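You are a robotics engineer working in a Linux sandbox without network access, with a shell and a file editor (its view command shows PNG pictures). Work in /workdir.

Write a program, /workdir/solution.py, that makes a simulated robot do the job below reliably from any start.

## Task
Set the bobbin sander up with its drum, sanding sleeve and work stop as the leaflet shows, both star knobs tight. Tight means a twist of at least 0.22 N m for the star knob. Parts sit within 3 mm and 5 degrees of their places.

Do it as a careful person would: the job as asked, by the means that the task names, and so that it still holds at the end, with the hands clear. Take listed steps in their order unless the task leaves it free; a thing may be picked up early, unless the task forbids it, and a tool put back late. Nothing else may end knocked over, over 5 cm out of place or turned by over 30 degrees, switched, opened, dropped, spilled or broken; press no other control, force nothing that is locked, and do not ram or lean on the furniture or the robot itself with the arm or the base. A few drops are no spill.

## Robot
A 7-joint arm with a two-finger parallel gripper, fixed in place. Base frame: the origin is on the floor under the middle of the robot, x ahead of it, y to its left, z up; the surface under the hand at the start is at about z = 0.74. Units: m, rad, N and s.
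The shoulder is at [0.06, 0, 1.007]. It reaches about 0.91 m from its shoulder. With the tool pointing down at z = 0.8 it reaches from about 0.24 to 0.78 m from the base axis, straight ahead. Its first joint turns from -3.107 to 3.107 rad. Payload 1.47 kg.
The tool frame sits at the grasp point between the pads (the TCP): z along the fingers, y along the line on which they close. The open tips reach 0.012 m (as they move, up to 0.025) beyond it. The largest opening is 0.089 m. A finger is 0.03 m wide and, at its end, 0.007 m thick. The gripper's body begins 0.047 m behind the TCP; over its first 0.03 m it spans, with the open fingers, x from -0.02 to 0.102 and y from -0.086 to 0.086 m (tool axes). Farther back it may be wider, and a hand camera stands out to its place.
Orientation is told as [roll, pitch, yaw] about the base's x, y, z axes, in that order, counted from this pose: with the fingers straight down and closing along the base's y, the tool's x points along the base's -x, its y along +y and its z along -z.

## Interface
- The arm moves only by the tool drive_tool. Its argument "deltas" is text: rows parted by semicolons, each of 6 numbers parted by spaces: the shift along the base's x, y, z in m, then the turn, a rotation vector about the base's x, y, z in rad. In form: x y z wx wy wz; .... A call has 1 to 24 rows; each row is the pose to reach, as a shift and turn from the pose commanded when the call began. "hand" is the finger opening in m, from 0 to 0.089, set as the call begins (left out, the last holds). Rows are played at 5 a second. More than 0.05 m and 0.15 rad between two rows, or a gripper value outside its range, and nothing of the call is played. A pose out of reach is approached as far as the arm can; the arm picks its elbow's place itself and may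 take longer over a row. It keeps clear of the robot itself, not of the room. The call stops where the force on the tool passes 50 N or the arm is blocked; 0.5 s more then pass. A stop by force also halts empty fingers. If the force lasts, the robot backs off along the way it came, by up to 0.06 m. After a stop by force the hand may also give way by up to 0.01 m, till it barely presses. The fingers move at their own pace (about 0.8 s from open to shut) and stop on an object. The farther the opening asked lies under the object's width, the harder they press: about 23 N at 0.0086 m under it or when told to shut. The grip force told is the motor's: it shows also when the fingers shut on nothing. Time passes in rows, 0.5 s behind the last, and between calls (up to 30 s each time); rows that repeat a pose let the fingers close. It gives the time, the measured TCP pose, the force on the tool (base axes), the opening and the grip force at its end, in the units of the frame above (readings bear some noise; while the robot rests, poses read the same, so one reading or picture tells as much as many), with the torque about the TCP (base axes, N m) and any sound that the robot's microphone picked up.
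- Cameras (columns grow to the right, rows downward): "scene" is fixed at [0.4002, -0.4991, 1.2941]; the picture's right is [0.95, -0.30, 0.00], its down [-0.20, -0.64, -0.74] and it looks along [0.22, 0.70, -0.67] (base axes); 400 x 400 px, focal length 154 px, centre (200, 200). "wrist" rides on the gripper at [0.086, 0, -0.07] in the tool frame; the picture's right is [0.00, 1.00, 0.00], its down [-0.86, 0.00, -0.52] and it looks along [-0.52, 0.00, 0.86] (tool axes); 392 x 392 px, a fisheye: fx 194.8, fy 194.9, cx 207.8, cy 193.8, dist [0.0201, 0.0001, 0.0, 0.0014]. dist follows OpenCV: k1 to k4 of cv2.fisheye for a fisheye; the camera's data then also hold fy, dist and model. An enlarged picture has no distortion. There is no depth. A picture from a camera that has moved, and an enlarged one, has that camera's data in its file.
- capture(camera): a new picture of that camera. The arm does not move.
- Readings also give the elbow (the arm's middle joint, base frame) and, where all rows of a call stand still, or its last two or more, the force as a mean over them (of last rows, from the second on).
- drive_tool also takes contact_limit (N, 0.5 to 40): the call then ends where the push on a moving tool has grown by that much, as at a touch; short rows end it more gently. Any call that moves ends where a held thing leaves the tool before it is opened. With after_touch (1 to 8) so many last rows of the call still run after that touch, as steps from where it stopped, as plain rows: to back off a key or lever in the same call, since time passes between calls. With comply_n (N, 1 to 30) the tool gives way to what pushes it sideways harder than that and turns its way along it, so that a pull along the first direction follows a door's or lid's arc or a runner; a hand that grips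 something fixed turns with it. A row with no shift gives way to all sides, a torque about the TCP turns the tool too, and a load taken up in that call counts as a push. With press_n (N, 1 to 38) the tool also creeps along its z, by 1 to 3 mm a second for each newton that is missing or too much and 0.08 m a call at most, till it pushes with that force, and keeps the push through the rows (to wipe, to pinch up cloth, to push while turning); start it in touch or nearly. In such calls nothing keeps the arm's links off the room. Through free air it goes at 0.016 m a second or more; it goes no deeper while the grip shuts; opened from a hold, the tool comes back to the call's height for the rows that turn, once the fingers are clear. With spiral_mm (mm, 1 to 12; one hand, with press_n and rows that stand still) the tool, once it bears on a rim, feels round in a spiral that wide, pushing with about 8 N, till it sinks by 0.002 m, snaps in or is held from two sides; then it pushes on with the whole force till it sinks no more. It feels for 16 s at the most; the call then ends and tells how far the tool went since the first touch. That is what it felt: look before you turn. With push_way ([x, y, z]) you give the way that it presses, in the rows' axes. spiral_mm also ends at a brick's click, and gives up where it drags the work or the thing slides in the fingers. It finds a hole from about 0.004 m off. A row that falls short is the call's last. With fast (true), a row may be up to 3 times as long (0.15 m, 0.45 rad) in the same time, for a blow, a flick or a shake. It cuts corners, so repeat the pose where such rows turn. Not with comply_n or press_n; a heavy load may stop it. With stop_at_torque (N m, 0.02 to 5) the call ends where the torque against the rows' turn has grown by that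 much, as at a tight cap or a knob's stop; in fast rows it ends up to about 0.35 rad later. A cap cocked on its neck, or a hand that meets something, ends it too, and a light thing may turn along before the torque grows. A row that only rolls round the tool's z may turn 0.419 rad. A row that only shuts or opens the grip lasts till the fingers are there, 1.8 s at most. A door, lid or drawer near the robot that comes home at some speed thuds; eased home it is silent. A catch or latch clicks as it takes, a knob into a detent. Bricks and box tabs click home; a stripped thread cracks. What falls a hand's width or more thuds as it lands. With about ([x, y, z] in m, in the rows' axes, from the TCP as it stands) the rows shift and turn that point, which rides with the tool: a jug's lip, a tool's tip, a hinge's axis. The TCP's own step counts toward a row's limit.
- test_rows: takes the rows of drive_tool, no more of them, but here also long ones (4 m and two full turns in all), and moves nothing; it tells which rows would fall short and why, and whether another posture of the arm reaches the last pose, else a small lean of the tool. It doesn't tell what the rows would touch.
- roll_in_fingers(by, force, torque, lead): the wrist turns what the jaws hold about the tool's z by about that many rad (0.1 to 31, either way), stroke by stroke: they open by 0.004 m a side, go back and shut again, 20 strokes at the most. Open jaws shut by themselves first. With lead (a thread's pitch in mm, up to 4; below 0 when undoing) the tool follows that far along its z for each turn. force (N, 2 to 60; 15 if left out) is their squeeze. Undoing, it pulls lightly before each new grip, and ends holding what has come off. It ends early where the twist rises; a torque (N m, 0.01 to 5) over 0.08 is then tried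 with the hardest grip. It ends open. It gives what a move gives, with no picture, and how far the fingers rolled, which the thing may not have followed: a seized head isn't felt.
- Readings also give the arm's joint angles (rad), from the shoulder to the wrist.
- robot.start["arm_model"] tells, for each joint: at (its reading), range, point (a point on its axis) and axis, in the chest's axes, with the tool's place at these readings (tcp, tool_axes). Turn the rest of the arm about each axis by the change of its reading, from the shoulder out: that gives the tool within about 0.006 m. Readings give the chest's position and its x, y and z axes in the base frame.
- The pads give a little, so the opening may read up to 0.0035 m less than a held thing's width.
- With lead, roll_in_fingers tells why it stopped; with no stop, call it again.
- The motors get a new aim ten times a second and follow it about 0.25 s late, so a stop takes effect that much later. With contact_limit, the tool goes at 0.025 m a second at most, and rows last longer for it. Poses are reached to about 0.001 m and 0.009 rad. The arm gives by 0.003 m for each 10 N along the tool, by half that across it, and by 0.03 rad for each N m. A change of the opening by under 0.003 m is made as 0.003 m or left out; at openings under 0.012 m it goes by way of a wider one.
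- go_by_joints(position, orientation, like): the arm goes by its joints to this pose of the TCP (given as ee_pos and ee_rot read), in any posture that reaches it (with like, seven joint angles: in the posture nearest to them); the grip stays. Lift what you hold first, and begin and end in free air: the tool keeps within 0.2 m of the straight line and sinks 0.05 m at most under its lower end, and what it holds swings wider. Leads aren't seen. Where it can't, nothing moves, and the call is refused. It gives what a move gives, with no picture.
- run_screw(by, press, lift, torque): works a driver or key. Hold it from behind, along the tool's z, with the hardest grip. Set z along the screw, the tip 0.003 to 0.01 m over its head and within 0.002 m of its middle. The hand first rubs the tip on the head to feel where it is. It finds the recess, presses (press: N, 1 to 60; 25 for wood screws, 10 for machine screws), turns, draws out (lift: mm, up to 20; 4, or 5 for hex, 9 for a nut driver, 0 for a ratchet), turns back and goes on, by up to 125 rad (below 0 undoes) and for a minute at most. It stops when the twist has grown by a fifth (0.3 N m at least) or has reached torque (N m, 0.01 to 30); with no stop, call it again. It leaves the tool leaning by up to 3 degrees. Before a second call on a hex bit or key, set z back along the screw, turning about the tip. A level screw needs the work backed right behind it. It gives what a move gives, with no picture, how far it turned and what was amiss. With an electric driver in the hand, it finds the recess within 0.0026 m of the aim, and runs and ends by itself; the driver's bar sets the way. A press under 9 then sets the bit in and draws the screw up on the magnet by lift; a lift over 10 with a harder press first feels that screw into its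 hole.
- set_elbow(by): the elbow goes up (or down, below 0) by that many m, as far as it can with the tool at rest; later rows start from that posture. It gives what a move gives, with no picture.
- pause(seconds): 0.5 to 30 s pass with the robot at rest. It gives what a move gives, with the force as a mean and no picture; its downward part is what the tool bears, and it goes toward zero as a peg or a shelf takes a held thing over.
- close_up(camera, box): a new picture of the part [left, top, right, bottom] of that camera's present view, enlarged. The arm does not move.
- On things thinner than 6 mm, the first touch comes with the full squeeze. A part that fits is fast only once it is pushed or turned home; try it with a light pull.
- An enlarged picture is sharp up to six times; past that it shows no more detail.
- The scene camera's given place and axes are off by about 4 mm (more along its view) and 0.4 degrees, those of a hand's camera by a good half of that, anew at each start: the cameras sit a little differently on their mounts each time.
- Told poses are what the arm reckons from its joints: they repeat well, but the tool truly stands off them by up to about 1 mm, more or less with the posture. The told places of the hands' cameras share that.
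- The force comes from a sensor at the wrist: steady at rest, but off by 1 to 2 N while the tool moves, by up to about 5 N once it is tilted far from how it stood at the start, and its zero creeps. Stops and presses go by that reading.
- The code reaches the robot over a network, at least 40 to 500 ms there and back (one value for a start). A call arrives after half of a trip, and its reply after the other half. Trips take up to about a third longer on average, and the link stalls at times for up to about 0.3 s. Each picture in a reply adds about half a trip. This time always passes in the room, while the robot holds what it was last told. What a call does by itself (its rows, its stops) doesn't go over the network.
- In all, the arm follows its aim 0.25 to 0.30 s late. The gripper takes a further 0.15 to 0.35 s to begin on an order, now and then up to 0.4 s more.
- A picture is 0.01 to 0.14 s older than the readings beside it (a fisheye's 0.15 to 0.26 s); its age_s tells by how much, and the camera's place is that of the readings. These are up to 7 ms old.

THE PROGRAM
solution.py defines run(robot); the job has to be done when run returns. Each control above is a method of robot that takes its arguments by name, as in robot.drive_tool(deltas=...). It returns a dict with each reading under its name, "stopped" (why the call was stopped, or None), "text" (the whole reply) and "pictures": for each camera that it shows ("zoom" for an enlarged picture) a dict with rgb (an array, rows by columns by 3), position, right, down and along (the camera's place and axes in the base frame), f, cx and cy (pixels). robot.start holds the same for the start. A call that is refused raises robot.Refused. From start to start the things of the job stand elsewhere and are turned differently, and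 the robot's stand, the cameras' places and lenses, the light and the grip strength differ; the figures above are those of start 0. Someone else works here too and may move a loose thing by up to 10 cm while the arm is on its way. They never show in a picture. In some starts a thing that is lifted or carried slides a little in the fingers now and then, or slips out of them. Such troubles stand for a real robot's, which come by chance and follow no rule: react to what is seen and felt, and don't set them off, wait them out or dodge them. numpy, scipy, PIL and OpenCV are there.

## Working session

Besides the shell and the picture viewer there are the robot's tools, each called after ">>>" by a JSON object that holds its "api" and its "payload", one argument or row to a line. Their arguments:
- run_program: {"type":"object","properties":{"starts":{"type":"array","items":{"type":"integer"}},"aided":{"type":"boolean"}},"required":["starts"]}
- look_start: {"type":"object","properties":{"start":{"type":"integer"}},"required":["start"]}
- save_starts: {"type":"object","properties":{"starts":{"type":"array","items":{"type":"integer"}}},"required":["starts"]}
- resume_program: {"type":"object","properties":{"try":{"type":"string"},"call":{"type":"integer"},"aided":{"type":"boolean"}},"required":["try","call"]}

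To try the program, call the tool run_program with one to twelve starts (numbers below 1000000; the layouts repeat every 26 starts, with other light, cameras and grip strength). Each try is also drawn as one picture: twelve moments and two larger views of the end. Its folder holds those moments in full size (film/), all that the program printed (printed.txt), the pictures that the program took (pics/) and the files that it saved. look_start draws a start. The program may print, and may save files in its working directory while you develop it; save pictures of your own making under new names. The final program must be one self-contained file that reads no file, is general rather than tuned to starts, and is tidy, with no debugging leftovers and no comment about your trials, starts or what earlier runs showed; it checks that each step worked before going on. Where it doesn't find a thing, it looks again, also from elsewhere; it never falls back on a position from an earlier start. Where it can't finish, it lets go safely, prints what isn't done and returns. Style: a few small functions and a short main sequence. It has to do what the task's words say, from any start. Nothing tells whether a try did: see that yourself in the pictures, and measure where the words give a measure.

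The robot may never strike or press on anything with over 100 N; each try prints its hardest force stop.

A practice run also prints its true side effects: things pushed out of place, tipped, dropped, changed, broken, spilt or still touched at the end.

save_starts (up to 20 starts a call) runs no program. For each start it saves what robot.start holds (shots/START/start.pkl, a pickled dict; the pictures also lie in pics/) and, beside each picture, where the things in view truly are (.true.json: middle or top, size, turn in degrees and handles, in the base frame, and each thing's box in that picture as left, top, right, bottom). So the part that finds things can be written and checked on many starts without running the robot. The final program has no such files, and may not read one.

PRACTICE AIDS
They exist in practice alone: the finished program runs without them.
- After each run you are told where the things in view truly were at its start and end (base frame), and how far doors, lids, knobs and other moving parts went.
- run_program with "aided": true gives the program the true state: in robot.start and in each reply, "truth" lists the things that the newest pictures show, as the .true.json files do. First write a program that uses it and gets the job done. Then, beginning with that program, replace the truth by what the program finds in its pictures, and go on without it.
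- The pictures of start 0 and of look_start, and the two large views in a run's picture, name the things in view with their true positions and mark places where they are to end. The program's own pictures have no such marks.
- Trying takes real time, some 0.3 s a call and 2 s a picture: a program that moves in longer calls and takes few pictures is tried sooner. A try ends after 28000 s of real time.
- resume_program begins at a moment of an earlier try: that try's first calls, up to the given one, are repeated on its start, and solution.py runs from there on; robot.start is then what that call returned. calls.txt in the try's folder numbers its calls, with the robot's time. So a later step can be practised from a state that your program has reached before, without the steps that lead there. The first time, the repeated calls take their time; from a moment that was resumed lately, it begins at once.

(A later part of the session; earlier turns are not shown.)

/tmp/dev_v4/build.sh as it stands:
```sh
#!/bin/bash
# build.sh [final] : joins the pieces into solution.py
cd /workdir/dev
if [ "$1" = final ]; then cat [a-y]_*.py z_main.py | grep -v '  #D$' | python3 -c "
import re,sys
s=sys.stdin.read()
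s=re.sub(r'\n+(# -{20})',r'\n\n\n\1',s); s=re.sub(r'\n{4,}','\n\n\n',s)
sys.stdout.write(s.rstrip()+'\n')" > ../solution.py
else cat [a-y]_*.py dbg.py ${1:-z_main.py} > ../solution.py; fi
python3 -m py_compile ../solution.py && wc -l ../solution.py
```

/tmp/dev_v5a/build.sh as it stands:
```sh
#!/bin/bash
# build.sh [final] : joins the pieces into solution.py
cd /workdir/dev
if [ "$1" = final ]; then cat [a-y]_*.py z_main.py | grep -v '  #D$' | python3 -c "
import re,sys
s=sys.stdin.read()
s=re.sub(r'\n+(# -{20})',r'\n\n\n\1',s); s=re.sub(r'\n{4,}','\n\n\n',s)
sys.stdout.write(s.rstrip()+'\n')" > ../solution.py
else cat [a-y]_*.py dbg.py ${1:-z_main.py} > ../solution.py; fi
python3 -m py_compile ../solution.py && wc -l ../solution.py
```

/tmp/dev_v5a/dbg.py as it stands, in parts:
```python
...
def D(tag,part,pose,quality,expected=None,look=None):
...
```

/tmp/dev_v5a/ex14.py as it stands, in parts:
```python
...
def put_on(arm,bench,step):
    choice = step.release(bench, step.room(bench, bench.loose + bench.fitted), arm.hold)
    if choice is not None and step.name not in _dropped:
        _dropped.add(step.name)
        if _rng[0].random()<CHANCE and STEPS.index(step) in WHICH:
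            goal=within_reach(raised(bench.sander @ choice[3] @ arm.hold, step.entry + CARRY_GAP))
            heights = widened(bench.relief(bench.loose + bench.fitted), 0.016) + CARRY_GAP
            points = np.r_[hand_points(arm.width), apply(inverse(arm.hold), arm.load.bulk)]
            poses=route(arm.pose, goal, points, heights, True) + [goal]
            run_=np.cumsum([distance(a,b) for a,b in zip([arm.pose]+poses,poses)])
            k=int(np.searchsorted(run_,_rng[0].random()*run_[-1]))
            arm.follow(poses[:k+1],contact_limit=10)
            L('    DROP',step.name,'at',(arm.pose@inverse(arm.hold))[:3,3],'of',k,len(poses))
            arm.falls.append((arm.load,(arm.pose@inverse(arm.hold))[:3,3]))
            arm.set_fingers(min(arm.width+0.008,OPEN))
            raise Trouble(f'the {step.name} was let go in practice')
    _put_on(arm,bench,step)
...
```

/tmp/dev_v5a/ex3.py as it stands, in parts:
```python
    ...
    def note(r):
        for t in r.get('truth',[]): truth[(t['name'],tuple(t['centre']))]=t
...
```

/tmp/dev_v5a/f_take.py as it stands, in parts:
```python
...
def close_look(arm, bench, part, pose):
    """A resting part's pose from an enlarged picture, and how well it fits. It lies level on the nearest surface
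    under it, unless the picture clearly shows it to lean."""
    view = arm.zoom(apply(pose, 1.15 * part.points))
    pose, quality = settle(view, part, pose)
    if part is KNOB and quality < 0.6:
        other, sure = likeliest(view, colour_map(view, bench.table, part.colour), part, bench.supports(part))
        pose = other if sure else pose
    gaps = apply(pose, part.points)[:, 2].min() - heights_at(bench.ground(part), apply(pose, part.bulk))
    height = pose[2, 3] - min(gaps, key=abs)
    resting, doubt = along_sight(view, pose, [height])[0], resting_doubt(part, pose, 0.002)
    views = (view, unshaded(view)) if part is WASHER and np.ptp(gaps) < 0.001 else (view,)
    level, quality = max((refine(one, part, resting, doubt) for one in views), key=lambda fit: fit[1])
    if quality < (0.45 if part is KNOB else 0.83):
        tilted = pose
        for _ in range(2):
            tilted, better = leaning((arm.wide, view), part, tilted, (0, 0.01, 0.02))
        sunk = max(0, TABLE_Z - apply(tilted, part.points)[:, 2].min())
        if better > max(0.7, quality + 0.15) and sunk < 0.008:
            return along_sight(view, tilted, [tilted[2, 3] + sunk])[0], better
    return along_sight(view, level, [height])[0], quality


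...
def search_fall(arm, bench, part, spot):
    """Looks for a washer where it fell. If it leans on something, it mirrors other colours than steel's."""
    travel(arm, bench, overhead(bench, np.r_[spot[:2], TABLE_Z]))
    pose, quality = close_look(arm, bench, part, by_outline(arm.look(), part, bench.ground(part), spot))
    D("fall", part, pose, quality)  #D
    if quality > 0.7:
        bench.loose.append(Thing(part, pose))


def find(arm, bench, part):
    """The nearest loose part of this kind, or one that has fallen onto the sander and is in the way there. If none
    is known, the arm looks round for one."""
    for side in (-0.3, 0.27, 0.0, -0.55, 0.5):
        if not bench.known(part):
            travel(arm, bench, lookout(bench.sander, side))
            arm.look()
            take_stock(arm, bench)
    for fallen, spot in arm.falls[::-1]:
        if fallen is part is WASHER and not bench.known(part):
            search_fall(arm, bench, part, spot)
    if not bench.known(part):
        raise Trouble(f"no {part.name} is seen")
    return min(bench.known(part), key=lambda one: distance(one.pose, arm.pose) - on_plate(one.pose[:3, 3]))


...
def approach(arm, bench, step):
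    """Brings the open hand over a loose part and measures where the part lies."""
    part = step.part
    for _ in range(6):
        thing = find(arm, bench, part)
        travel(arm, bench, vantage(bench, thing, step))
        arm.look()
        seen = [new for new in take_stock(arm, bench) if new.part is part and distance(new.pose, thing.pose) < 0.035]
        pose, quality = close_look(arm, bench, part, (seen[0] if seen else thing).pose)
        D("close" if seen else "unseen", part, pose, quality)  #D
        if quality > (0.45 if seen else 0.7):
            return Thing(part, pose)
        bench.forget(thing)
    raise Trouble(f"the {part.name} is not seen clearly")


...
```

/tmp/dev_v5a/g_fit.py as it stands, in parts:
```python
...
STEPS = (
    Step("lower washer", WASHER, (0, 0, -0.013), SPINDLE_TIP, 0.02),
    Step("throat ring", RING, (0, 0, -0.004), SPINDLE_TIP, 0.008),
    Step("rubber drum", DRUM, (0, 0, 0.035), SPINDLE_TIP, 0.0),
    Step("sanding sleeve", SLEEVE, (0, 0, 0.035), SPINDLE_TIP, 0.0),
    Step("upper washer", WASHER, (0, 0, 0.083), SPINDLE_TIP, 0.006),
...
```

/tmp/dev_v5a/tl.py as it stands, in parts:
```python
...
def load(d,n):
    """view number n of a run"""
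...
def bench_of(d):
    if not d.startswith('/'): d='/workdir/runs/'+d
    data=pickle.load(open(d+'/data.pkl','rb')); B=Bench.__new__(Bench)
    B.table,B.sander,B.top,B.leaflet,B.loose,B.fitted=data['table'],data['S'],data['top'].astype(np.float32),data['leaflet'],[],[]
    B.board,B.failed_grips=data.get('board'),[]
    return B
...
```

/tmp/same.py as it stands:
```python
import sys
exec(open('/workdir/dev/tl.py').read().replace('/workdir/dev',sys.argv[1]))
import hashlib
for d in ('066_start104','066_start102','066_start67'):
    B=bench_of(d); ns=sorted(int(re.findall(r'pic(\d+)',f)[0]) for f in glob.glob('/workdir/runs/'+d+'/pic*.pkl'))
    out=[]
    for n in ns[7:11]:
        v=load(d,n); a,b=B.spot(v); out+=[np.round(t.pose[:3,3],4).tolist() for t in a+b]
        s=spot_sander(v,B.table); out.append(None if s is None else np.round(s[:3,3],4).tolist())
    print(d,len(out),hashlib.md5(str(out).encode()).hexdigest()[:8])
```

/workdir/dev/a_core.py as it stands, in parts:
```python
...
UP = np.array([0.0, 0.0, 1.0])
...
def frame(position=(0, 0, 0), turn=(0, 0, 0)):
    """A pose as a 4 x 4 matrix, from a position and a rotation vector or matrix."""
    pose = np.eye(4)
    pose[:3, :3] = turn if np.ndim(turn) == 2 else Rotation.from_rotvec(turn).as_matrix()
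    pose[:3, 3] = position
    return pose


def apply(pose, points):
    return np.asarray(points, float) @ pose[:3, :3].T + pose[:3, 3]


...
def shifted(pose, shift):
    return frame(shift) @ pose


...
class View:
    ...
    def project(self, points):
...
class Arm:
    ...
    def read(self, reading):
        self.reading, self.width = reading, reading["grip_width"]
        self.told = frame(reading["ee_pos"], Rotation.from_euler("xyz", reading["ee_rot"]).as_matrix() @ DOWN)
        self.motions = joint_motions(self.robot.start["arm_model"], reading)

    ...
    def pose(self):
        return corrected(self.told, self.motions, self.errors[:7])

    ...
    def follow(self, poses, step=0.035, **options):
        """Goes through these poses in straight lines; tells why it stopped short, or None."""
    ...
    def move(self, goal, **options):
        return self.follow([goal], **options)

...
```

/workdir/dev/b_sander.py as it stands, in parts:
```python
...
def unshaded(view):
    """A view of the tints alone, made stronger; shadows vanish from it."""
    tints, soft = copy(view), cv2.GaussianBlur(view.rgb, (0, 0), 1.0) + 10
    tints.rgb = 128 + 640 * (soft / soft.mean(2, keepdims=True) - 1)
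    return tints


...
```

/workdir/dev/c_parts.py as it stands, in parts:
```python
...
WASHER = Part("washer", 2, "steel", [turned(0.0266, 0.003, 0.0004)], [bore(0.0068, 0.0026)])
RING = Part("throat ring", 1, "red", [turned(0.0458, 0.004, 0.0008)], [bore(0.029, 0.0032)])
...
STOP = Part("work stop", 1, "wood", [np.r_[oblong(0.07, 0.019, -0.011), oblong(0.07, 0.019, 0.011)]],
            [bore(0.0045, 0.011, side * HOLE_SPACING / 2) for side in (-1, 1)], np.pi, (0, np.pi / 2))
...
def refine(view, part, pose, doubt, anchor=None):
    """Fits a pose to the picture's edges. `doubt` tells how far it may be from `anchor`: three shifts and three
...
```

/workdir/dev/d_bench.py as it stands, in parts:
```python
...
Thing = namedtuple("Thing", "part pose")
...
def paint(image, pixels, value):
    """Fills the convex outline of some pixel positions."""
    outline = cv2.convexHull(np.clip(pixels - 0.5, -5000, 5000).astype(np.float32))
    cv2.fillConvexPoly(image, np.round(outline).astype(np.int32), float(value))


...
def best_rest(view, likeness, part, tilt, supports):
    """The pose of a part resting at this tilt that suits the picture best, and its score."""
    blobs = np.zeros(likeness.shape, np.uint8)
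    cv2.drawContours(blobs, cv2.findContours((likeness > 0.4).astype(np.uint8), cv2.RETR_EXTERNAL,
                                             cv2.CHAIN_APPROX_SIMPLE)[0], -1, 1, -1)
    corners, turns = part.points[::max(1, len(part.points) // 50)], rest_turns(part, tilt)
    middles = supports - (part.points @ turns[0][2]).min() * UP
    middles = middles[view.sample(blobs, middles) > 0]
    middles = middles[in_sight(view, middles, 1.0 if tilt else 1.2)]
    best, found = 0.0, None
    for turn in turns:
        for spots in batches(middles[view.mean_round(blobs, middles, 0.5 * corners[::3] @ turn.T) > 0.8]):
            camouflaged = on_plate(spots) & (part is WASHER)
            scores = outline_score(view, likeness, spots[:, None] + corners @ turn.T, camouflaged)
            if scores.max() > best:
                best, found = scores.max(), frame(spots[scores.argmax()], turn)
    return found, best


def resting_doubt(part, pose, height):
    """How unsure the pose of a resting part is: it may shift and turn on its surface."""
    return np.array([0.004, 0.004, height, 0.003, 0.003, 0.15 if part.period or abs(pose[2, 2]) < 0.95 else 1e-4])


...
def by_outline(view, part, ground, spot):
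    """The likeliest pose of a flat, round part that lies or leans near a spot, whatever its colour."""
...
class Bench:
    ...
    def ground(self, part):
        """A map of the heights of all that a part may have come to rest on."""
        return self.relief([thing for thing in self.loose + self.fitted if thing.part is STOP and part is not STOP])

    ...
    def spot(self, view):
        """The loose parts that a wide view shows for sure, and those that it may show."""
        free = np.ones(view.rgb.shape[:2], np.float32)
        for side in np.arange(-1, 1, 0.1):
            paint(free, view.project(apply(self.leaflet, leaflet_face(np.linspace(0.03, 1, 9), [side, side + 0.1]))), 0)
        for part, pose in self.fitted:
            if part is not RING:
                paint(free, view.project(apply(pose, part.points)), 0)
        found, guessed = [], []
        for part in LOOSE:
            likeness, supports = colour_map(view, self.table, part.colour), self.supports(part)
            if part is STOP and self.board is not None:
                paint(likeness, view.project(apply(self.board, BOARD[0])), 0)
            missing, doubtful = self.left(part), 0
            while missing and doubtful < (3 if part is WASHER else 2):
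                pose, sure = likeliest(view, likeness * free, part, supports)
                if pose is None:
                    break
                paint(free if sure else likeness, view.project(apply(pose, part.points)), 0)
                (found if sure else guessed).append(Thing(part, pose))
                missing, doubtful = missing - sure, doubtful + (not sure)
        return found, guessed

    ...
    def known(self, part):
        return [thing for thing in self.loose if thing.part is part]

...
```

View /tmp/a.png

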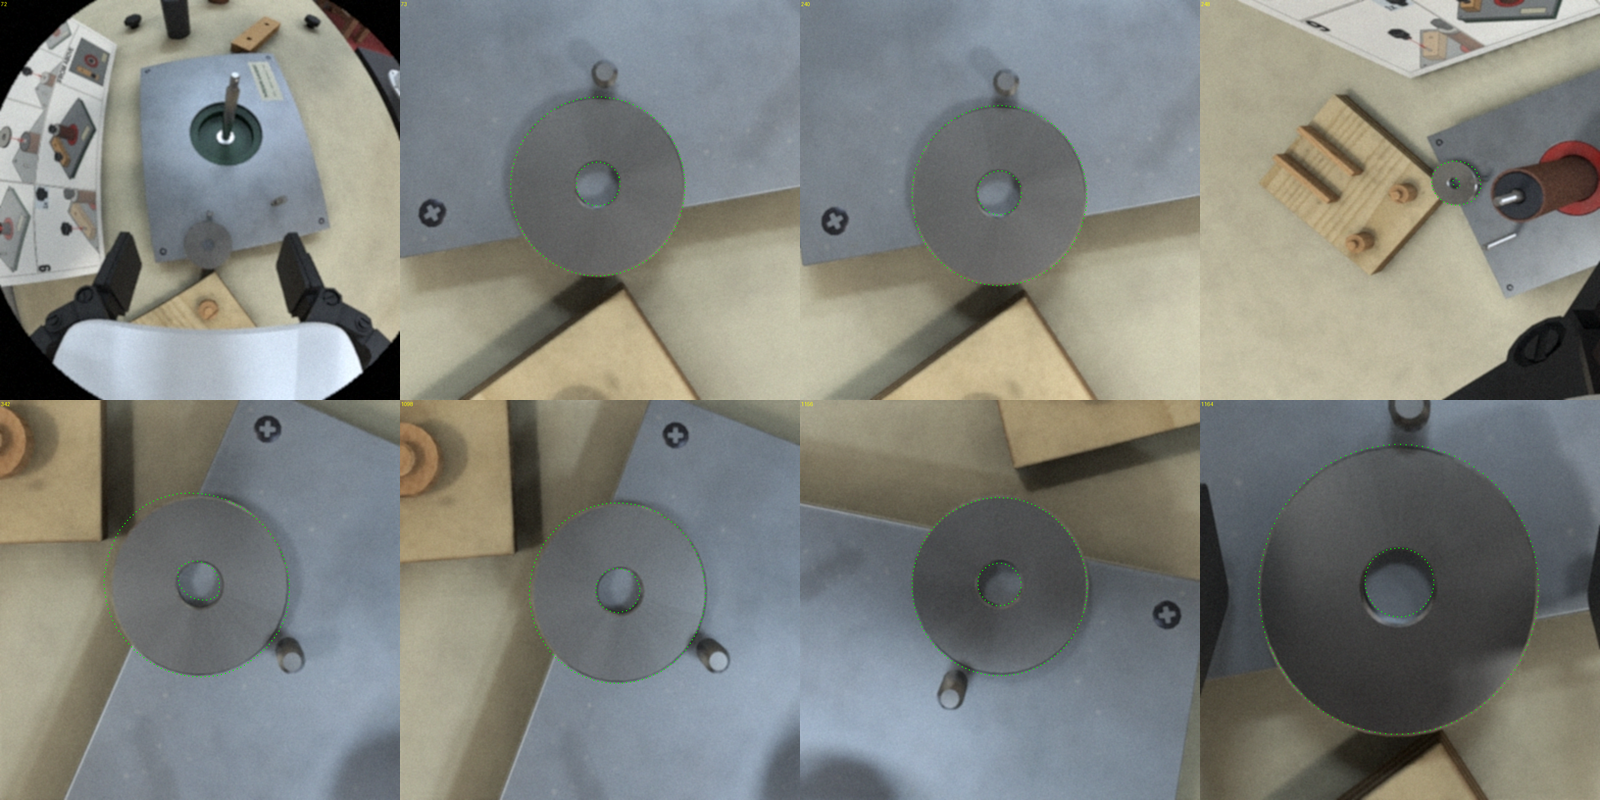

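```bash
cd /workdir; python3 - <<'E'
def sub(f,a,b):
    s=open(f).read(); assert s.count(a)==1,(f,a,s.count(a)); open(f,'w').write(s.replace(a,b))
sub('dev/f_take.py','if part is WASHER and np.ptp(gaps) < 0.001 else (view,)','if part is WASHER else (view,)')
sub('dev/d_bench.py','''    blobs = np.zeros(likeness.shape, np.uint8)
    cv2.drawContours(blobs, cv2.findContours((likeness > 0.4).astype(np.uint8), cv2.RETR_EXTERNAL,
                                             cv2.CHAIN_APPROX_SIMPLE)[0], -1, 1, -1)
''','''    blobs = np.zeros(likeness.shape, np.uint8)
    outlines = cv2.findContours((likeness > 0.4).astype(np.uint8), cv2.RETR_EXTERNAL, cv2.CHAIN_APPROX_SIMPLE)[0]
    for outline in outlines:
        cv2.fillPoly(blobs, [cv2.convexHull(outline) if part is RING else outline], 1)
''')
sub('dev/d_bench.py','''        for part, pose in self.fitted:
            if part is not RING:
                paint(free, view.project(apply(pose, part.points)), 0)
''','')
sub('dev/d_bench.py','''            if part is STOP and self.board is not None:
''','''            for other, pose in self.fitted:
                if RING not in (part, other):
                    paint(likeness, view.project(apply(pose, other.points)), 0)
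            if part is STOP and self.board is not None:
''')
sub('dev/f_take.py','if fallen is part is WASHER and not bench.known(part):','if fallen is part and part in (WASHER, RING) and not bench.known(part):')
sub('dev/f_take.py','''"""Looks for a washer where it fell. If it leans on something, it mirrors other colours than steel's."""''','''"""Looks for a flat part where it fell, by its outline alone; a leaning washer mirrors other colours."""''')
E
cat > /tmp/v9.py <<'E'
exec(open('/workdir/dev/tl.py').read())
import types
d='067_start114'; B=bench_of(d); B.fitted=[Thing(WASHER,B.sander@STEPS[0].seat)]
for n in (118,123,128,132,136,141,145,363):
    v=load(d,n); a,b=B.spot(v); print(n,[t.pose[:3,3]*1000 for t in a if t.part is RING],[t.pose[:3,3]*1000 for t in b if t.part is RING])
for n in (118,363):
    v=load(d,n); print('outline',by_outline(v,RING,B.ground(RING),B.sander[:3,3]+0.1*UP)[:3,2:].T*1000)
d='067_start111'; B=bench_of(d)
for f in sorted(glob.glob(f'/workdir/runs/{d}/note*.pkl'),key=lambda f:int(re.findall(r'note(\d+)',f)[0]))[:75]:
    q=pickle.load(open(f,'rb')); n=int(re.findall(r'note(\d+)',f)[0])
    if q['part']!='washer' or q['tag'] not in('unseen','guess','fall'): continue
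    z=load(d,n); g=frame(q['pose'][:3,3]); doubt=resting_doubt(WASHER,g,0.002)
    print(n,q['tag'][0],round(np.linalg.norm((g[:3,3]-q['true']['centre'])[:2])*1000),round(refine(z,WASHER,g,doubt)[1],2),round(refine(unshaded(z),WASHER,g,doubt)[1],2),end=' | ')
E
python3 /tmp/v9.py; python3 /tmp/same.py /workdir/dev
```

```text
118 [array([372.67, 558.63, 770.  ])] []
123 [array([372.53, 558.88, 770.01])] []
128 [array([371.56, 559.16, 770.02])] []
132 [array([372.55, 557.91, 770.02])] []
136 [array([372.71, 557.95, 770.02])] []
141 [] []
145 [array([372.88, 557.77, 770.02])] []
363 [array([372.33, 558.01, 770.1 ])] []
outline [[-11.97  -7.86 999.9 ]
 [372.72 558.7  770.39]]
outline [[  4.55  -4.48 999.98]
 [372.38 558.02 770.68]]
73 u 2 0.56 0.66 | 170 g 148 0.19 0.16 | 240 u 2 0.52 0.69 | 248 g 4 0.59 0.6 | 249 g 692 0.04 0.01 | 250 g 283 0.22 0.21 | 255 g 276 0.28 0.19 | 264 g 275 0.48 0.26 | 269 u 278 0.17 0.13 | 281 u 3 0.54 0.71 | 287 g 8 0.47 0.5 | 293 u 9 0.06 0.03 | 303 u 2 0.52 0.66 | 309 g 3 0.66 0.55 | 310 g 703 0.03 0.01 | 311 g 283 0.27 0.23 | 317 g 276 0.3 0.22 | 321 g 3 0.65 0.75 | 327 g 240 0.45 0.26 | 328 g 289 0.15 0.11 | 335 g 245 0.22 0.24 | 336 g 544 0.08 0.08 | 337 g 261 0.45 0.2 | 342 f 2 0.44 0.42 | 359 u 3 0.54 0.67 | 369 u 2 0.53 0.69 | 379 u 2 0.53 0.7 | 389 u 3 0.59 0.69 | 394 g 8 0.45 0.48 | 399 u 9 0.05 0.03 | 404 g 5 0.63 0.57 | 410 u 3 0.66 0.53 | 430 u 2 0.51 0.65 | 439 u 2 0.52 0.66 | 448 u 3 0.56 0.68 | 457 u 3 0.55 0.72 | 466 u 3 0.54 0.68 | 472 g 5 0.58 0.62 | 478 u 3 0.61 0.55 | 066_start104 26 65624690
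066_start102 25 035e117e
066_start67 25 e102ee26
```

```bash
cd /workdir; cat > /tmp/v10.py <<'E'
import pickle,glob,re,collections,numpy as np
R=collections.defaultdict(list)
for f in glob.glob('/workdir/runs/0[456]*/note*_unseen.pkl')+glob.glob('/workdir/runs/0[456]*/note*_guess.pkl')+glob.glob('/workdir/runs/0[456]*/note*_fall.pkl'):
    q=pickle.load(open(f,'rb'))
    off=np.linalg.norm((q['pose'][:3,3]-q['true']['centre'])[:2]) if q['true'] else 1
    R[q['tag'],q['part'],'there' if off<0.012 else 'none'].append((q['quality'],abs(q['pose'][2,2])<0.995))
for k,v in sorted(R.items()):
    q=np.array([x[0] for x in v]); print(k,len(q),'bins <.45,.55,.6,.7,1:',np.histogram(q,[0,0.45,0.55,0.6,0.7,1.01])[0],'tilted>0.7:',sum(x[0]>0.7 and x[1] for x in v))
E
python3 /tmp/v10.py
```

```text
('fall', 'washer', 'there') 2 bins <.45,.55,.6,.7,1: [0 1 0 0 1] tilted>0.7: 1
('guess', 'sanding sleeve', 'none') 1 bins <.45,.55,.6,.7,1: [1 0 0 0 0] tilted>0.7: 0
('guess', 'sanding sleeve', 'there') 1 bins <.45,.55,.6,.7,1: [0 0 0 0 1] tilted>0.7: 1
('guess', 'star knob', 'none') 27 bins <.45,.55,.6,.7,1: [26  1  0  0  0] tilted>0.7: 0
('guess', 'star knob', 'there') 5 bins <.45,.55,.6,.7,1: [2 1 0 0 2] tilted>0.7: 1
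('guess', 'throat ring', 'there') 5 bins <.45,.55,.6,.7,1: [0 0 0 0 5] tilted>0.7: 5
('guess', 'washer', 'none') 324 bins <.45,.55,.6,.7,1: [298   5  12   7   2] tilted>0.7: 2
('guess', 'washer', 'there') 28 bins <.45,.55,.6,.7,1: [ 0  3  1  6 18] tilted>0.7: 7
('guess', 'work stop', 'none') 84 bins <.45,.55,.6,.7,1: [47 34  0  0  3] tilted>0.7: 3
('guess', 'work stop', 'there') 3 bins <.45,.55,.6,.7,1: [0 0 0 0 3] tilted>0.7: 3
('unseen', 'rubber drum', 'none') 5 bins <.45,.55,.6,.7,1: [5 0 0 0 0] tilted>0.7: 0
('unseen', 'rubber drum', 'there') 115 bins <.45,.55,.6,.7,1: [114   0   0   0   1] tilted>0.7: 0
('unseen', 'sanding sleeve', 'none') 7 bins <.45,.55,.6,.7,1: [7 0 0 0 0] tilted>0.7: 0
('unseen', 'sanding sleeve', 'there') 3 bins <.45,.55,.6,.7,1: [0 0 0 0 3] tilted>0.7: 0
('unseen', 'star knob', 'none') 8 bins <.45,.55,.6,.7,1: [8 0 0 0 0] tilted>0.7: 0
('unseen', 'star knob', 'there') 1 bins <.45,.55,.6,.7,1: [0 0 0 0 1] tilted>0.7: 1
('unseen', 'throat ring', 'none') 1 bins <.45,.55,.6,.7,1: [1 0 0 0 0] tilted>0.7: 0
('unseen', 'throat ring', 'there') 18 bins <.45,.55,.6,.7,1: [ 0  0  0  1 17] tilted>0.7: 8
('unseen', 'washer', 'none') 5 bins <.45,.55,.6,.7,1: [5 0 0 0 0] tilted>0.7: 0
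('unseen', 'washer', 'there') 83 bins <.45,.55,.6,.7,1: [ 4 45 20  6  8] tilted>0.7: 1
('unseen', 'work stop', 'none') 160 bins <.45,.55,.6,.7,1: [160   0   0   0   0] tilted>0.7: 0
('unseen', 'work stop', 'there') 9 bins <.45,.55,.6,.7,1: [3 0 0 0 6] tilted>0.7: 5
```

```bash
cd /workdir; python3 - <<'E'
def sub(f,a,b):
    s=open(f).read(); assert s.count(a)==1,(f,a,s.count(a)); open(f,'w').write(s.replace(a,b))
sub('dev/f_take.py','(0.45 if seen else 0.7)','(0.45 if seen else 0.55)')
sub('dev/f_take.py','''    D("fall", part, pose, quality)  #D
    if quality > 0.7:''','''    D("fall", part, pose, quality)  #D
    if quality > 0.6:''')
sub('dev/ex14.py','''            k=int(np.searchsorted(run_,_rng[0].random()*run_[-1]))
            arm.follow(poses[:k+1],contact_limit=10)
''','''            k=int(np.searchsorted(run_,min(1,_rng[0].random()*SPAN)*run_[-1]))
            arm.follow(poses[:k+1],contact_limit=10)
            if k>=len(poses)-1: arm.move(shifted(arm.pose,np.r_[_rng[0].normal(0,0.003,2),-0.012]),contact_limit=4)
''')
E
echo 'SEED=21;CHANCE=0.5;SPAN=1.4;WHICH=range(8)' > dev/params.txt; dev/build.sh ex14.py
```

```text
1739 ../solution.py
```

>>> {"api": "run_program", "payload": {
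  "starts": [111,114,120,121,122,123,124,125,126,127,128,129],
  "aided": true
}}

```text
start 111: the program ran to its end; ended at 2335 s after 1154 calls; force stops 0; side effects: none; picture: runs/068_start111/film.png
truly, at the start (base frame, m): drum washer middle [0.577, 0.403, 0.765], turned -65.0 degrees; throat ring middle [0.684, 0.404, 0.766], turned -65.0 degrees; rubber drum middle [0.596, -0.152, 0.785], turned -95.0 degrees; sanding sleeve middle [0.488, -0.298, 0.785], turned 107.0 degrees; drum washer middle [0.614, 0.323, 0.765], turned -65.0 degrees; work stop middle [0.447, -0.11, 0.751], turned 136.0 degrees; star knob middle [0.691, -0.223, 0.753], turned -161.0 degrees; star knob middle [0.288, -0.181, 0.753], turned 106.0 degrees
truly, at the end (base frame, m): drum washer middle [0.555, 0.11, 0.849], turned 14.0 degrees; throat ring middle [0.555, 0.11, 0.762], turned -82.0 degrees; sanding sleeve middle [0.555, 0.111, 0.801], turned 165.0 degrees; work stop middle [0.556, 0.21, 0.777], turned 90.0 degrees; star knob middle [0.555, 0.11, 0.865], turned 115.0 degrees; star knob middle [0.517, 0.21, 0.801], turned -107.0 degrees; parts board middle [0.645, 0.386, 0.753], turned -65.0 degrees; leaflet middle [0.831, 0.048, 0.873], turned -93.0 degrees
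Trying again, as the throat ring was let go in practice.
Trying again, as the rubber drum was let go in practice.
Trying again, as the washer slipped out of the fingers.
Trying again, as the washer is not seen between the fingers.
Trying again, as the spindle's star knob was let go in practice.
Trying again, as the spindle's star knob needs another hold.
Trying again, as the work stop was let go in practice.
Trying again, as the work stop had to be drawn clear.
Trying again, as the work stop had to be drawn clear.
Trying again, as the work stop had to be drawn clear.
Trying again, as the work stop had to be drawn clear.
Trying again, as the work stop had to be drawn clear.
Trying again, as the work stop had to be drawn clear.
Trying again, as the work stop had to be drawn clear.
Trying again, as the work stop had to be drawn clear.
Trying again, as the work stop had to be drawn clear.
Trying again, as the work stop had to be drawn clear.
Trying again, as the work stop had to be drawn clear.
Trying again, as the work stop had to be drawn clear.
Trying again, as the work stop had to be drawn clear.
Trying again, as the work stop had to be drawn clear.
Trying again, as the work stop had to be drawn clear.
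Trying again, as the stud's star knob was let go in practice.
Trying again, as the stud's star knob needs another hold.
Setting down was cut short, as the arm stopped on its way: it fell short.
The sander is set up.

start 114: the program ran to its end; ended at 2105 s after 968 calls; force stops 0; side effects: none; picture: runs/068_start114/film.png
truly, at the start (base frame, m): drum washer middle [0.048, 0.662, 0.765], turned -39.0 degrees; throat ring middle [0.143, 0.71, 0.766], turned -39.0 degrees; rubber drum middle [0.322, 0.198, 0.785], turned -121.0 degrees; sanding sleeve middle [0.631, 0.413, 0.785], turned -40.0 degrees; drum washer middle [0.117, 0.607, 0.765], turned -39.0 degrees; work stop middle [0.262, 0.334, 0.751], turned -127.0 degrees; star knob middle [0.463, 0.237, 0.753], turned 164.0 degrees; star knob middle [0.76, 0.461, 0.753], turned -45.0 degrees; parts board middle [0.117, 0.677, 0.753], turned -39.0 degrees
truly, at the end (base frame, m): drum washer middle [0.385, 0.541, 0.849], turned 163.0 degrees; throat ring middle [0.386, 0.541, 0.762], turned -92.0 degrees; sanding sleeve middle [0.385, 0.541, 0.801], turned -12.0 degrees; work stop middle [0.315, 0.612, 0.777], turned 135.0 degrees; star knob middle [0.385, 0.541, 0.865], turned 153.0 degrees; star knob middle [0.288, 0.585, 0.801], turned 0.0 degrees; parts board middle [0.117, 0.677, 0.753], turned -39.0 degrees; leaflet middle [0.513, 0.804, 0.873], turned -56.0 degrees
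Trying again, as the throat ring was let go in practice.
Trying again, as the washer slipped out of the fingers.
Trying again, as the washer is not seen between the fingers.
Trying again, as the washer had to be drawn clear.
Trying again, as no washer is seen.
Trying again, as the star knob is not seen between the fingers.
Trying again, as the spindle's star knob was let go in practice.
Trying again, as the stud's star knob needs another hold.
Trying again, as the star knob slipped out of the fingers.
The sander is set up.

start 120: the program ran to its end; ended at 1499 s after 624 calls; force stops 0; side effects: none; picture: runs/068_start120/film.png
truly, at the start (base frame, m): drum washer middle [0.651, 0.387, 0.765], turned -93.0 degrees; throat ring middle [0.746, 0.338, 0.766], turned -93.0 degrees; rubber drum middle [0.463, -0.247, 0.785], turned -95.0 degrees; sanding sleeve middle [0.728, -0.167, 0.785], turned -169.0 degrees; drum washer middle [0.646, 0.3, 0.765], turned -93.0 degrees; work stop middle [0.454, -0.092, 0.751], turned 37.0 degrees; star knob middle [0.658, -0.059, 0.753], turned -59.0 degrees; star knob middle [0.639, -0.201, 0.753], turned 12.0 degrees
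truly, at the end (base frame, m): drum washer middle [0.605, 0.11, 0.849], turned 109.0 degrees; throat ring middle [0.605, 0.11, 0.762], turned -126.0 degrees; sanding sleeve middle [0.605, 0.11, 0.801], turned -141.0 degrees; work stop middle [0.604, 0.211, 0.777], turned 90.0 degrees; star knob middle [0.605, 0.11, 0.865], turned -11.0 degrees; star knob middle [0.567, 0.21, 0.801], turned 74.0 degrees; parts board middle [0.703, 0.34, 0.753], turned -93.0 degrees; leaflet middle [0.906, 0.01, 0.873], turned -87.0 degrees
Trying again, as the throat ring was let go in practice.
Trying again, as the rubber drum was let go in practice.
Trying again, as the upper washer was let go in practice.
Trying again, as the star knob had to be drawn clear.
Trying again, as the work stop was let go in practice.
Trying again, as the work stop is not seen in the fingers.
The sander is set up.

start 121: the program ran to its end; ended at 4037 s after 2891 calls; force stops 0; side effects: none; picture: runs/068_start121/film.png
truly, at the start (base frame, m): drum washer middle [0.138, 0.524, 0.765], turned -38.0 degrees; throat ring middle [0.232, 0.574, 0.766], turned -38.0 degrees; rubber drum middle [0.353, 0.276, 0.785], turned -24.0 degrees; sanding sleeve middle [0.721, 0.181, 0.785], turned 134.0 degrees; drum washer middle [0.207, 0.47, 0.765], turned -38.0 degrees; work stop middle [0.531, 0.097, 0.751], turned 64.0 degrees; star knob middle [0.62, 0.313, 0.753], turned 165.0 degrees; star knob middle [0.43, 0.161, 0.753], turned -48.0 degrees; parts board middle [0.206, 0.54, 0.753], turned -38.0 degrees
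truly, at the end (base frame, m): drum washer middle [0.456, 0.471, 0.759], turned -67.0 degrees; throat ring middle [0.456, 0.47, 0.762], turned -53.0 degrees; rubber drum middle [0.548, 0.219, 0.785], turned -115.0 degrees; sanding sleeve middle [0.721, 0.181, 0.785], turned 134.0 degrees; work stop middle [0.531, 0.097, 0.751], turned 64.0 degrees; star knob middle [0.62, 0.313, 0.753], turned 165.0 degrees; star knob middle [0.43, 0.161, 0.753], turned -48.0 degrees
Trying again, as the lower washer was let go in practice.
Trying again, as the rubber drum was let go in practice.
Trying again, as the rubber drum does not go on.
Trying again, as the rubber drum does not go on.
Trying again, as the rubber drum is not seen in the fingers.
Setting down was cut short, as the arm stopped on its way: stopped in row 8: the force on the tool changed by as much as was asked; the commanded pose now lies on the row's line, as far along as the tool got.
Trying again, as the rubber drum needs another hold.
Trying again, as the rubber drum needs another hold.
Trying again, as the rubber drum does not go on.
Trying again, as the rubber drum does not go on.
Trying again, as the rubber drum is not seen in the fingers.
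Trying again, as the rubber drum does not go on.
Trying again, as the rubber drum does not go on.
Trying again, as the rubber drum does not go on.
Trying again, as the rubber drum does not go on.
Trying again, as the rubber drum does not go on.
Trying again, as the rubber drum is not seen in the fingers.
Trying again, as the rubber drum does not go on.
Trying again, as the rubber drum does not go on.
Trying again, as the rubber drum does not go on.
Trying again, as the rubber drum does not go on.
Trying again, as the rubber drum does not go on.
Stopped, as the rubber drum could not be fitted. Not done: rubber drum, sanding sleeve, upper washer, spindle's star knob, work stop, stud's star knob

start 122: the program ran to its end; ended at 1065 s after 412 calls; force stops 0; side effects: none; picture: runs/068_start122/film.png
truly, at the start (base frame, m): drum washer middle [0.539, 0.366, 0.765], turned -75.0 degrees; throat ring middle [0.644, 0.348, 0.766], turned -75.0 degrees; rubber drum middle [0.46, -0.069, 0.785], turned 154.0 degrees; sanding sleeve middle [0.58, -0.348, 0.785], turned 8.0 degrees; drum washer middle [0.561, 0.28, 0.765], turned -75.0 degrees; work stop middle [0.687, -0.275, 0.751], turned -91.0 degrees; star knob middle [0.542, -0.161, 0.753], turned 17.0 degrees; star knob middle [0.614, -0.184, 0.753], turned -30.0 degrees
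truly, at the end (base frame, m): throat ring middle [0.605, 0.06, 0.762], turned -84.0 degrees; sanding sleeve middle [0.605, 0.06, 0.801], turned 38.0 degrees; drum washer middle [0.605, 0.06, 0.849], turned -85.0 degrees; work stop middle [0.605, 0.161, 0.777], turned -90.0 degrees; star knob middle [0.605, 0.06, 0.865], turned 34.0 degrees; star knob middle [0.567, 0.16, 0.801], turned 15.0 degrees; parts board middle [0.603, 0.336, 0.753], turned -75.0 degrees; leaflet middle [0.85, 0.099, 0.873], turned -99.0 degrees
Trying again, as the lower washer was let go in practice.
The sander is set up.

start 123: the program ran to its end; ended at 1717 s after 774 calls; force stops 0; side effects: none; picture: runs/068_start123/film.png
truly, at the start (base frame, m): drum washer middle [0.139, 0.61, 0.765], turned -22.0 degrees; throat ring middle [0.216, 0.683, 0.766], turned -22.0 degrees; rubber drum middle [0.539, 0.153, 0.785], turned 9.0 degrees; sanding sleeve middle [0.598, 0.359, 0.785], turned -133.0 degrees; drum washer middle [0.221, 0.577, 0.765], turned -22.0 degrees; work stop middle [0.637, 0.08, 0.751], turned -67.0 degrees; star knob middle [0.38, 0.312, 0.753], turned -84.0 degrees; star knob middle [0.791, 0.323, 0.753], turned -145.0 degrees
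truly, at the end (base frame, m): throat ring middle [0.456, 0.47, 0.762], turned -101.0 degrees; sanding sleeve middle [0.456, 0.471, 0.801], turned -119.0 degrees; drum washer middle [0.456, 0.47, 0.849], turned -69.0 degrees; work stop middle [0.386, 0.541, 0.777], turned -45.0 degrees; star knob middle [0.456, 0.47, 0.865], turned 75.0 degrees; star knob middle [0.359, 0.514, 0.801], turned -121.0 degrees; parts board middle [0.2, 0.644, 0.753], turned -22.0 degrees; leaflet middle [0.657, 0.636, 0.873], turned -37.0 degrees
Trying again, as the washer slipped out of the fingers.
Trying again, as the throat ring was let go in practice.
Trying again, as the washer is not seen between the fingers.
Trying again, as the arm stopped on its way: it fell short.
Trying again, as the spindle's star knob was let go in practice.
Trying again, as the spindle's star knob needs another hold.
Trying again, as the work stop was let go in practice.
Trying again, as the work stop slipped out of the fingers.
Trying again, as the stud's star knob needs another hold.
The sander is set up.

start 124: the program ran to its end; ended at 1755 s after 913 calls; force stops 0; side effects: none; picture: runs/068_start124/film.png
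truly, at the start (base frame, m): drum washer middle [0.494, 0.622, 0.765], turned -126.0 degrees; throat ring middle [0.546, 0.529, 0.766], turned -126.0 degrees; rubber drum middle [0.431, 0.088, 0.785], turned -143.0 degrees; sanding sleeve middle [0.573, -0.07, 0.785], turned 66.0 degrees; drum washer middle [0.442, 0.551, 0.765], turned -126.0 degrees; work stop middle [0.458, -0.048, 0.751], turned 11.0 degrees; star knob middle [0.768, -0.074, 0.753], turned 24.0 degrees; star knob middle [0.528, -0.22, 0.753], turned 72.0 degrees
truly, at the end (base frame, m): drum washer middle [0.605, 0.26, 0.849], turned -151.0 degrees; throat ring middle [0.605, 0.261, 0.762], turned -167.0 degrees; sanding sleeve middle [0.605, 0.26, 0.801], turned 98.0 degrees; drum washer middle [0.605, 0.26, 0.753], turned -94.0 degrees; work stop middle [0.616, 0.35, 0.808], turned -45.0 degrees; star knob middle [0.605, 0.26, 0.865], turned -10.0 degrees; star knob middle [0.528, -0.22, 0.753], turned 72.0 degrees; leaflet middle [0.892, 0.304, 0.873], turned -80.0 degrees; parts board middle [0.512, 0.554, 0.753], turned -126.0 degrees
Trying again, as the lower washer was let go in practice.
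Trying again, as the rubber drum was let go in practice.
Trying again, as the upper washer was let go in practice.
Trying again, as the spindle's star knob was let go in practice.
Trying again, as the work stop was let go in practice.
Trying again, as the work stop had to be drawn clear.
Trying again, as the fingers did not close on the work stop.
Trying again, as the work stop had to be drawn clear.
Trying again, as the hand cannot get at the work stop.
Trying again, as the work stop had to be drawn clear.
Trying again, as the work stop had to be drawn clear.
Trying again, as the work stop is not seen between the fingers.
Trying again, as the work stop had to be drawn clear.
Trying again, as the work stop slipped out of the fingers.
Trying again, as the work stop had to be drawn clear.
Trying again, as the work stop had to be drawn clear.
Trying again, as the work stop had to be drawn clear.
Trying again, as the work stop had to be drawn clear.
Trying again, as the work stop had to be drawn clear.
Trying again, as the work stop had to be drawn clear.
Trying again, as the work stop had to be drawn clear.
Trying again, as the work stop had to be drawn clear.
Trying again, as the work stop had to be drawn clear.
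Trying again, as the work stop had to be drawn clear.
Stopped, as the work stop could not be fitted. Not done: work stop, stud's star knob

start 125: the program ran to its end; ended at 1471 s after 588 calls; force stops 0; side effects: none; picture: runs/068_start125/film.png
truly, at the start (base frame, m): drum washer middle [0.575, 0.429, 0.765], turned -88.0 degrees; throat ring middle [0.674, 0.388, 0.766], turned -88.0 degrees; rubber drum middle [0.55, -0.135, 0.785], turned 52.0 degrees; sanding sleeve middle [0.55, -0.315, 0.785], turned -155.0 degrees; drum washer middle [0.579, 0.341, 0.765], turned -88.0 degrees; work stop middle [0.452, -0.117, 0.751], turned 10.0 degrees; star knob middle [0.676, -0.283, 0.753], turned -140.0 degrees; star knob middle [0.471, -0.315, 0.753], turned -179.0 degrees
truly, at the end (base frame, m): drum washer middle [0.555, 0.11, 0.849], turned -170.0 degrees; throat ring middle [0.555, 0.11, 0.762], turned -33.0 degrees; sanding sleeve middle [0.555, 0.111, 0.801], turned -102.0 degrees; work stop middle [0.556, 0.211, 0.777], turned 90.0 degrees; star knob middle [0.555, 0.11, 0.865], turned -125.0 degrees; star knob middle [0.517, 0.21, 0.801], turned -107.0 degrees; parts board middle [0.631, 0.387, 0.753], turned -88.0 degrees; leaflet middle [0.844, 0.087, 0.873], turned -88.0 degrees
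Trying again, as the lower washer was let go in practice.
Trying again, as the throat ring was let go in practice.
Trying again, as the upper washer was let go in practice.
Trying again, as the work stop was let go in practice.
Trying again, as the stud's star knob was let go in practice.
The sander is set up.

start 126: the program ran to its end; ended at 1849 s after 1028 calls; force stops 0; side effects: none; picture: runs/068_start126/film.png
truly, at the start (base frame, m): drum washer middle [0.422, 0.356, 0.765], turned -101.0 degrees; throat ring middle [0.509, 0.295, 0.766], turned -101.0 degrees; rubber drum middle [0.628, -0.391, 0.785], turned 171.0 degrees; sanding sleeve middle [0.375, -0.071, 0.785], turned -162.0 degrees; drum washer middle [0.406, 0.269, 0.765], turned -101.0 degrees; work stop middle [0.64, -0.16, 0.751], turned 95.0 degrees; star knob middle [0.616, -0.301, 0.753], turned 85.0 degrees; star knob middle [0.307, -0.201, 0.753], turned -178.0 degrees
truly, at the end (base frame, m): drum washer middle [0.555, 0.06, 0.849], turned -55.0 degrees; throat ring middle [0.555, 0.06, 0.762], turned -82.0 degrees; sanding sleeve middle [0.556, 0.06, 0.801], turned -151.0 degrees; drum washer middle [0.555, 0.06, 0.753], turned -144.0 degrees; work stop middle [0.576, 0.185, 0.785], turned 90.0 degrees; star knob middle [0.616, -0.301, 0.753], turned 85.0 degrees; star knob middle [0.555, 0.06, 0.865], turned -148.0 degrees; leaflet middle [0.841, 0.154, 0.873], turned -90.0 degrees; parts board middle [0.467, 0.303, 0.753], turned -101.0 degrees
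Trying again, as the washer slipped out of the fingers.
Trying again, as the throat ring was let go in practice.
Trying again, as the throat ring slipped out of the fingers.
Trying again, as the rubber drum was let go in practice.
Trying again, as the upper washer was let go in practice.
Trying again, as the washer slipped out of the fingers.
Trying again, as the work stop was let go in practice.
Trying again, as the work stop had to be drawn clear.
Trying again, as the work stop had to be drawn clear.
Trying again, as the work stop had to be drawn clear.
Trying again, as the work stop had to be drawn clear.
Trying again, as the work stop had to be drawn clear.
Trying again, as the work stop had to be drawn clear.
Trying again, as the work stop had to be drawn clear.
Trying again, as the work stop had to be drawn clear.
Trying again, as the work stop had to be drawn clear.
Trying again, as the work stop had to be drawn clear.
Trying again, as the work stop had to be drawn clear.
Trying again, as the work stop had to be drawn clear.
Trying again, as the work stop had to be drawn clear.
Trying again, as the work stop had to be drawn clear.
Trying again, as the work stop had to be drawn clear.
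Trying again, as the work stop had to be drawn clear.
Trying again, as the work stop had to be drawn clear.
Trying again, as the fingers did not close on the work stop.
Trying again, as the work stop had to be drawn clear.
Stopped, as the work stop could not be fitted. Not done: work stop, stud's star knob

start 127: the program ran to its end; ended at 1520 s after 610 calls; force stops 0; side effects: none; picture: runs/068_start127/film.png
truly, at the start (base frame, m): drum washer middle [0.437, 0.356, 0.765], turned -93.0 degrees; throat ring middle [0.532, 0.307, 0.766], turned -93.0 degrees; rubber drum middle [0.424, -0.128, 0.785], turned -177.0 degrees; sanding sleeve middle [0.769, -0.312, 0.785], turned -119.0 degrees; drum washer middle [0.433, 0.268, 0.765], turned -93.0 degrees; work stop middle [0.722, -0.229, 0.751], turned 93.0 degrees; star knob middle [0.542, -0.281, 0.753], turned 15.0 degrees; star knob middle [0.592, -0.118, 0.753], turned 160.0 degrees; parts board middle [0.489, 0.309, 0.753], turned -93.0 degrees
truly, at the end (base frame, m): drum washer middle [0.605, 0.06, 0.849], turned -115.0 degrees; throat ring middle [0.605, 0.06, 0.762], turned -103.0 degrees; sanding sleeve middle [0.605, 0.061, 0.801], turned -101.0 degrees; work stop middle [0.605, 0.161, 0.777], turned 90.0 degrees; star knob middle [0.605, 0.06, 0.865], turned 27.0 degrees; star knob middle [0.567, 0.16, 0.801], turned 136.0 degrees; parts board middle [0.489, 0.309, 0.753], turned -93.0 degrees; leaflet middle [0.828, 0.113, 0.873], turned -94.0 degrees
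Trying again, as the spindle's star knob was let go in practice.
Trying again, as the work stop was let go in practice.
Trying again, as the star knob had to be drawn clear.
Trying again, as the stud's star knob needs another hold.
Trying again, as the stud's star knob needs another hold.
The sander is set up.

start 128: the program ran to its end; ended at 1189 s after 652 calls; force stops 0; side effects: none; picture: runs/068_start128/film.png
truly, at the start (base frame, m): drum washer middle [0.503, 0.572, 0.765], turned -117.0 degrees; throat ring middle [0.57, 0.49, 0.766], turned -117.0 degrees; rubber drum middle [0.723, -0.108, 0.785], turned 111.0 degrees; sanding sleeve middle [0.473, -0.001, 0.785], turned 54.0 degrees; drum washer middle [0.463, 0.494, 0.765], turned -117.0 degrees; work stop middle [0.363, 0.179, 0.751], turned 15.0 degrees; star knob middle [0.602, -0.121, 0.753], turned 152.0 degrees; star knob middle [0.354, -0.011, 0.753], turned 40.0 degrees
truly, at the end (base frame, m): drum washer middle [0.503, 0.572, 0.765], turned -117.0 degrees; throat ring middle [0.555, 0.21, 0.762], turned 150.0 degrees; rubber drum middle [0.627, -0.085, 0.763], turned 35.0 degrees; sanding sleeve middle [0.473, -0.001, 0.785], turned 54.0 degrees; drum washer middle [0.555, 0.21, 0.753], turned -124.0 degrees; work stop middle [0.363, 0.179, 0.751], turned 15.0 degrees; star knob middle [0.601, -0.123, 0.753], turned 151.0 degrees; star knob middle [0.354, -0.011, 0.753], turned 40.0 degrees; leaflet middle [0.804, 0.198, 0.873], turned -79.0 degrees
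Trying again, as the throat ring was let go in practice.
Trying again, as the rubber drum was let go in practice.
Trying again, as the rubber drum had to be drawn clear.
Trying again, as the rubber drum had to be drawn clear.
Trying again, as the rubber drum had to be drawn clear.
Trying again, as the rubber drum had to be drawn clear.
Trying again, as the rubber drum had to be drawn clear.
Trying again, as the rubber drum had to be drawn clear.
Trying again, as the rubber drum had to be drawn clear.
Trying again, as the rubber drum had to be drawn clear.
Trying again, as the rubber drum had to be drawn clear.
Trying again, as the rubber drum had to be drawn clear.
Trying again, as the rubber drum had to be drawn clear.
Trying again, as the rubber drum had to be drawn clear.
Trying again, as the rubber drum had to be drawn clear.
Trying again, as the rubber drum had to be drawn clear.
Trying again, as the rubber drum had to be drawn clear.
Trying again, as the rubber drum had to be drawn clear.
Trying again, as the rubber drum had to be drawn clear.
Trying again, as the rubber drum had to be drawn clear.
Trying again, as the rubber drum had to be drawn clear.
Stopped, as the rubber drum could not be fitted. Not done: rubber drum, sanding sleeve, upper washer, spindle's star knob, work stop, stud's star knob

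start 129: the program ran to its end; ended at 1338 s after 609 calls; force stops 0; side effects: none; picture: runs/068_start129/film.png
truly, at the start (base frame, m): drum washer middle [0.507, 0.294, 0.765], turned -112.0 degrees; throat ring middle [0.58, 0.217, 0.766], turned -112.0 degrees; rubber drum middle [0.715, -0.315, 0.785], turned 29.0 degrees; sanding sleeve middle [0.428, -0.193, 0.785], turned -113.0 degrees; drum washer middle [0.474, 0.212, 0.765], turned -112.0 degrees; work stop middle [0.512, -0.359, 0.751], turned -102.0 degrees; star knob middle [0.352, -0.408, 0.753], turned 15.0 degrees; star knob middle [0.74, -0.432, 0.753], turned 49.0 degrees
truly, at the end (base frame, m): drum washer middle [0.605, -0.04, 0.849], turned -160.0 degrees; throat ring middle [0.605, -0.04, 0.762], turned -151.0 degrees; sanding sleeve middle [0.605, -0.041, 0.801], turned 69.0 degrees; work stop middle [0.605, 0.061, 0.777], turned -90.0 degrees; star knob middle [0.605, -0.04, 0.865], turned 30.0 degrees; star knob middle [0.567, 0.06, 0.801], turned 53.0 degrees; parts board middle [0.541, 0.233, 0.753], turned -112.0 degrees; leaflet middle [0.859, 0.013, 0.873], turned -99.0 degrees
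Trying again, as the rubber drum was let go in practice.
Trying again, as the sanding sleeve was let go in practice.
Trying again, as the spindle's star knob needs another hold.
Trying again, as the work stop was let go in practice.
The sander is set up.
```

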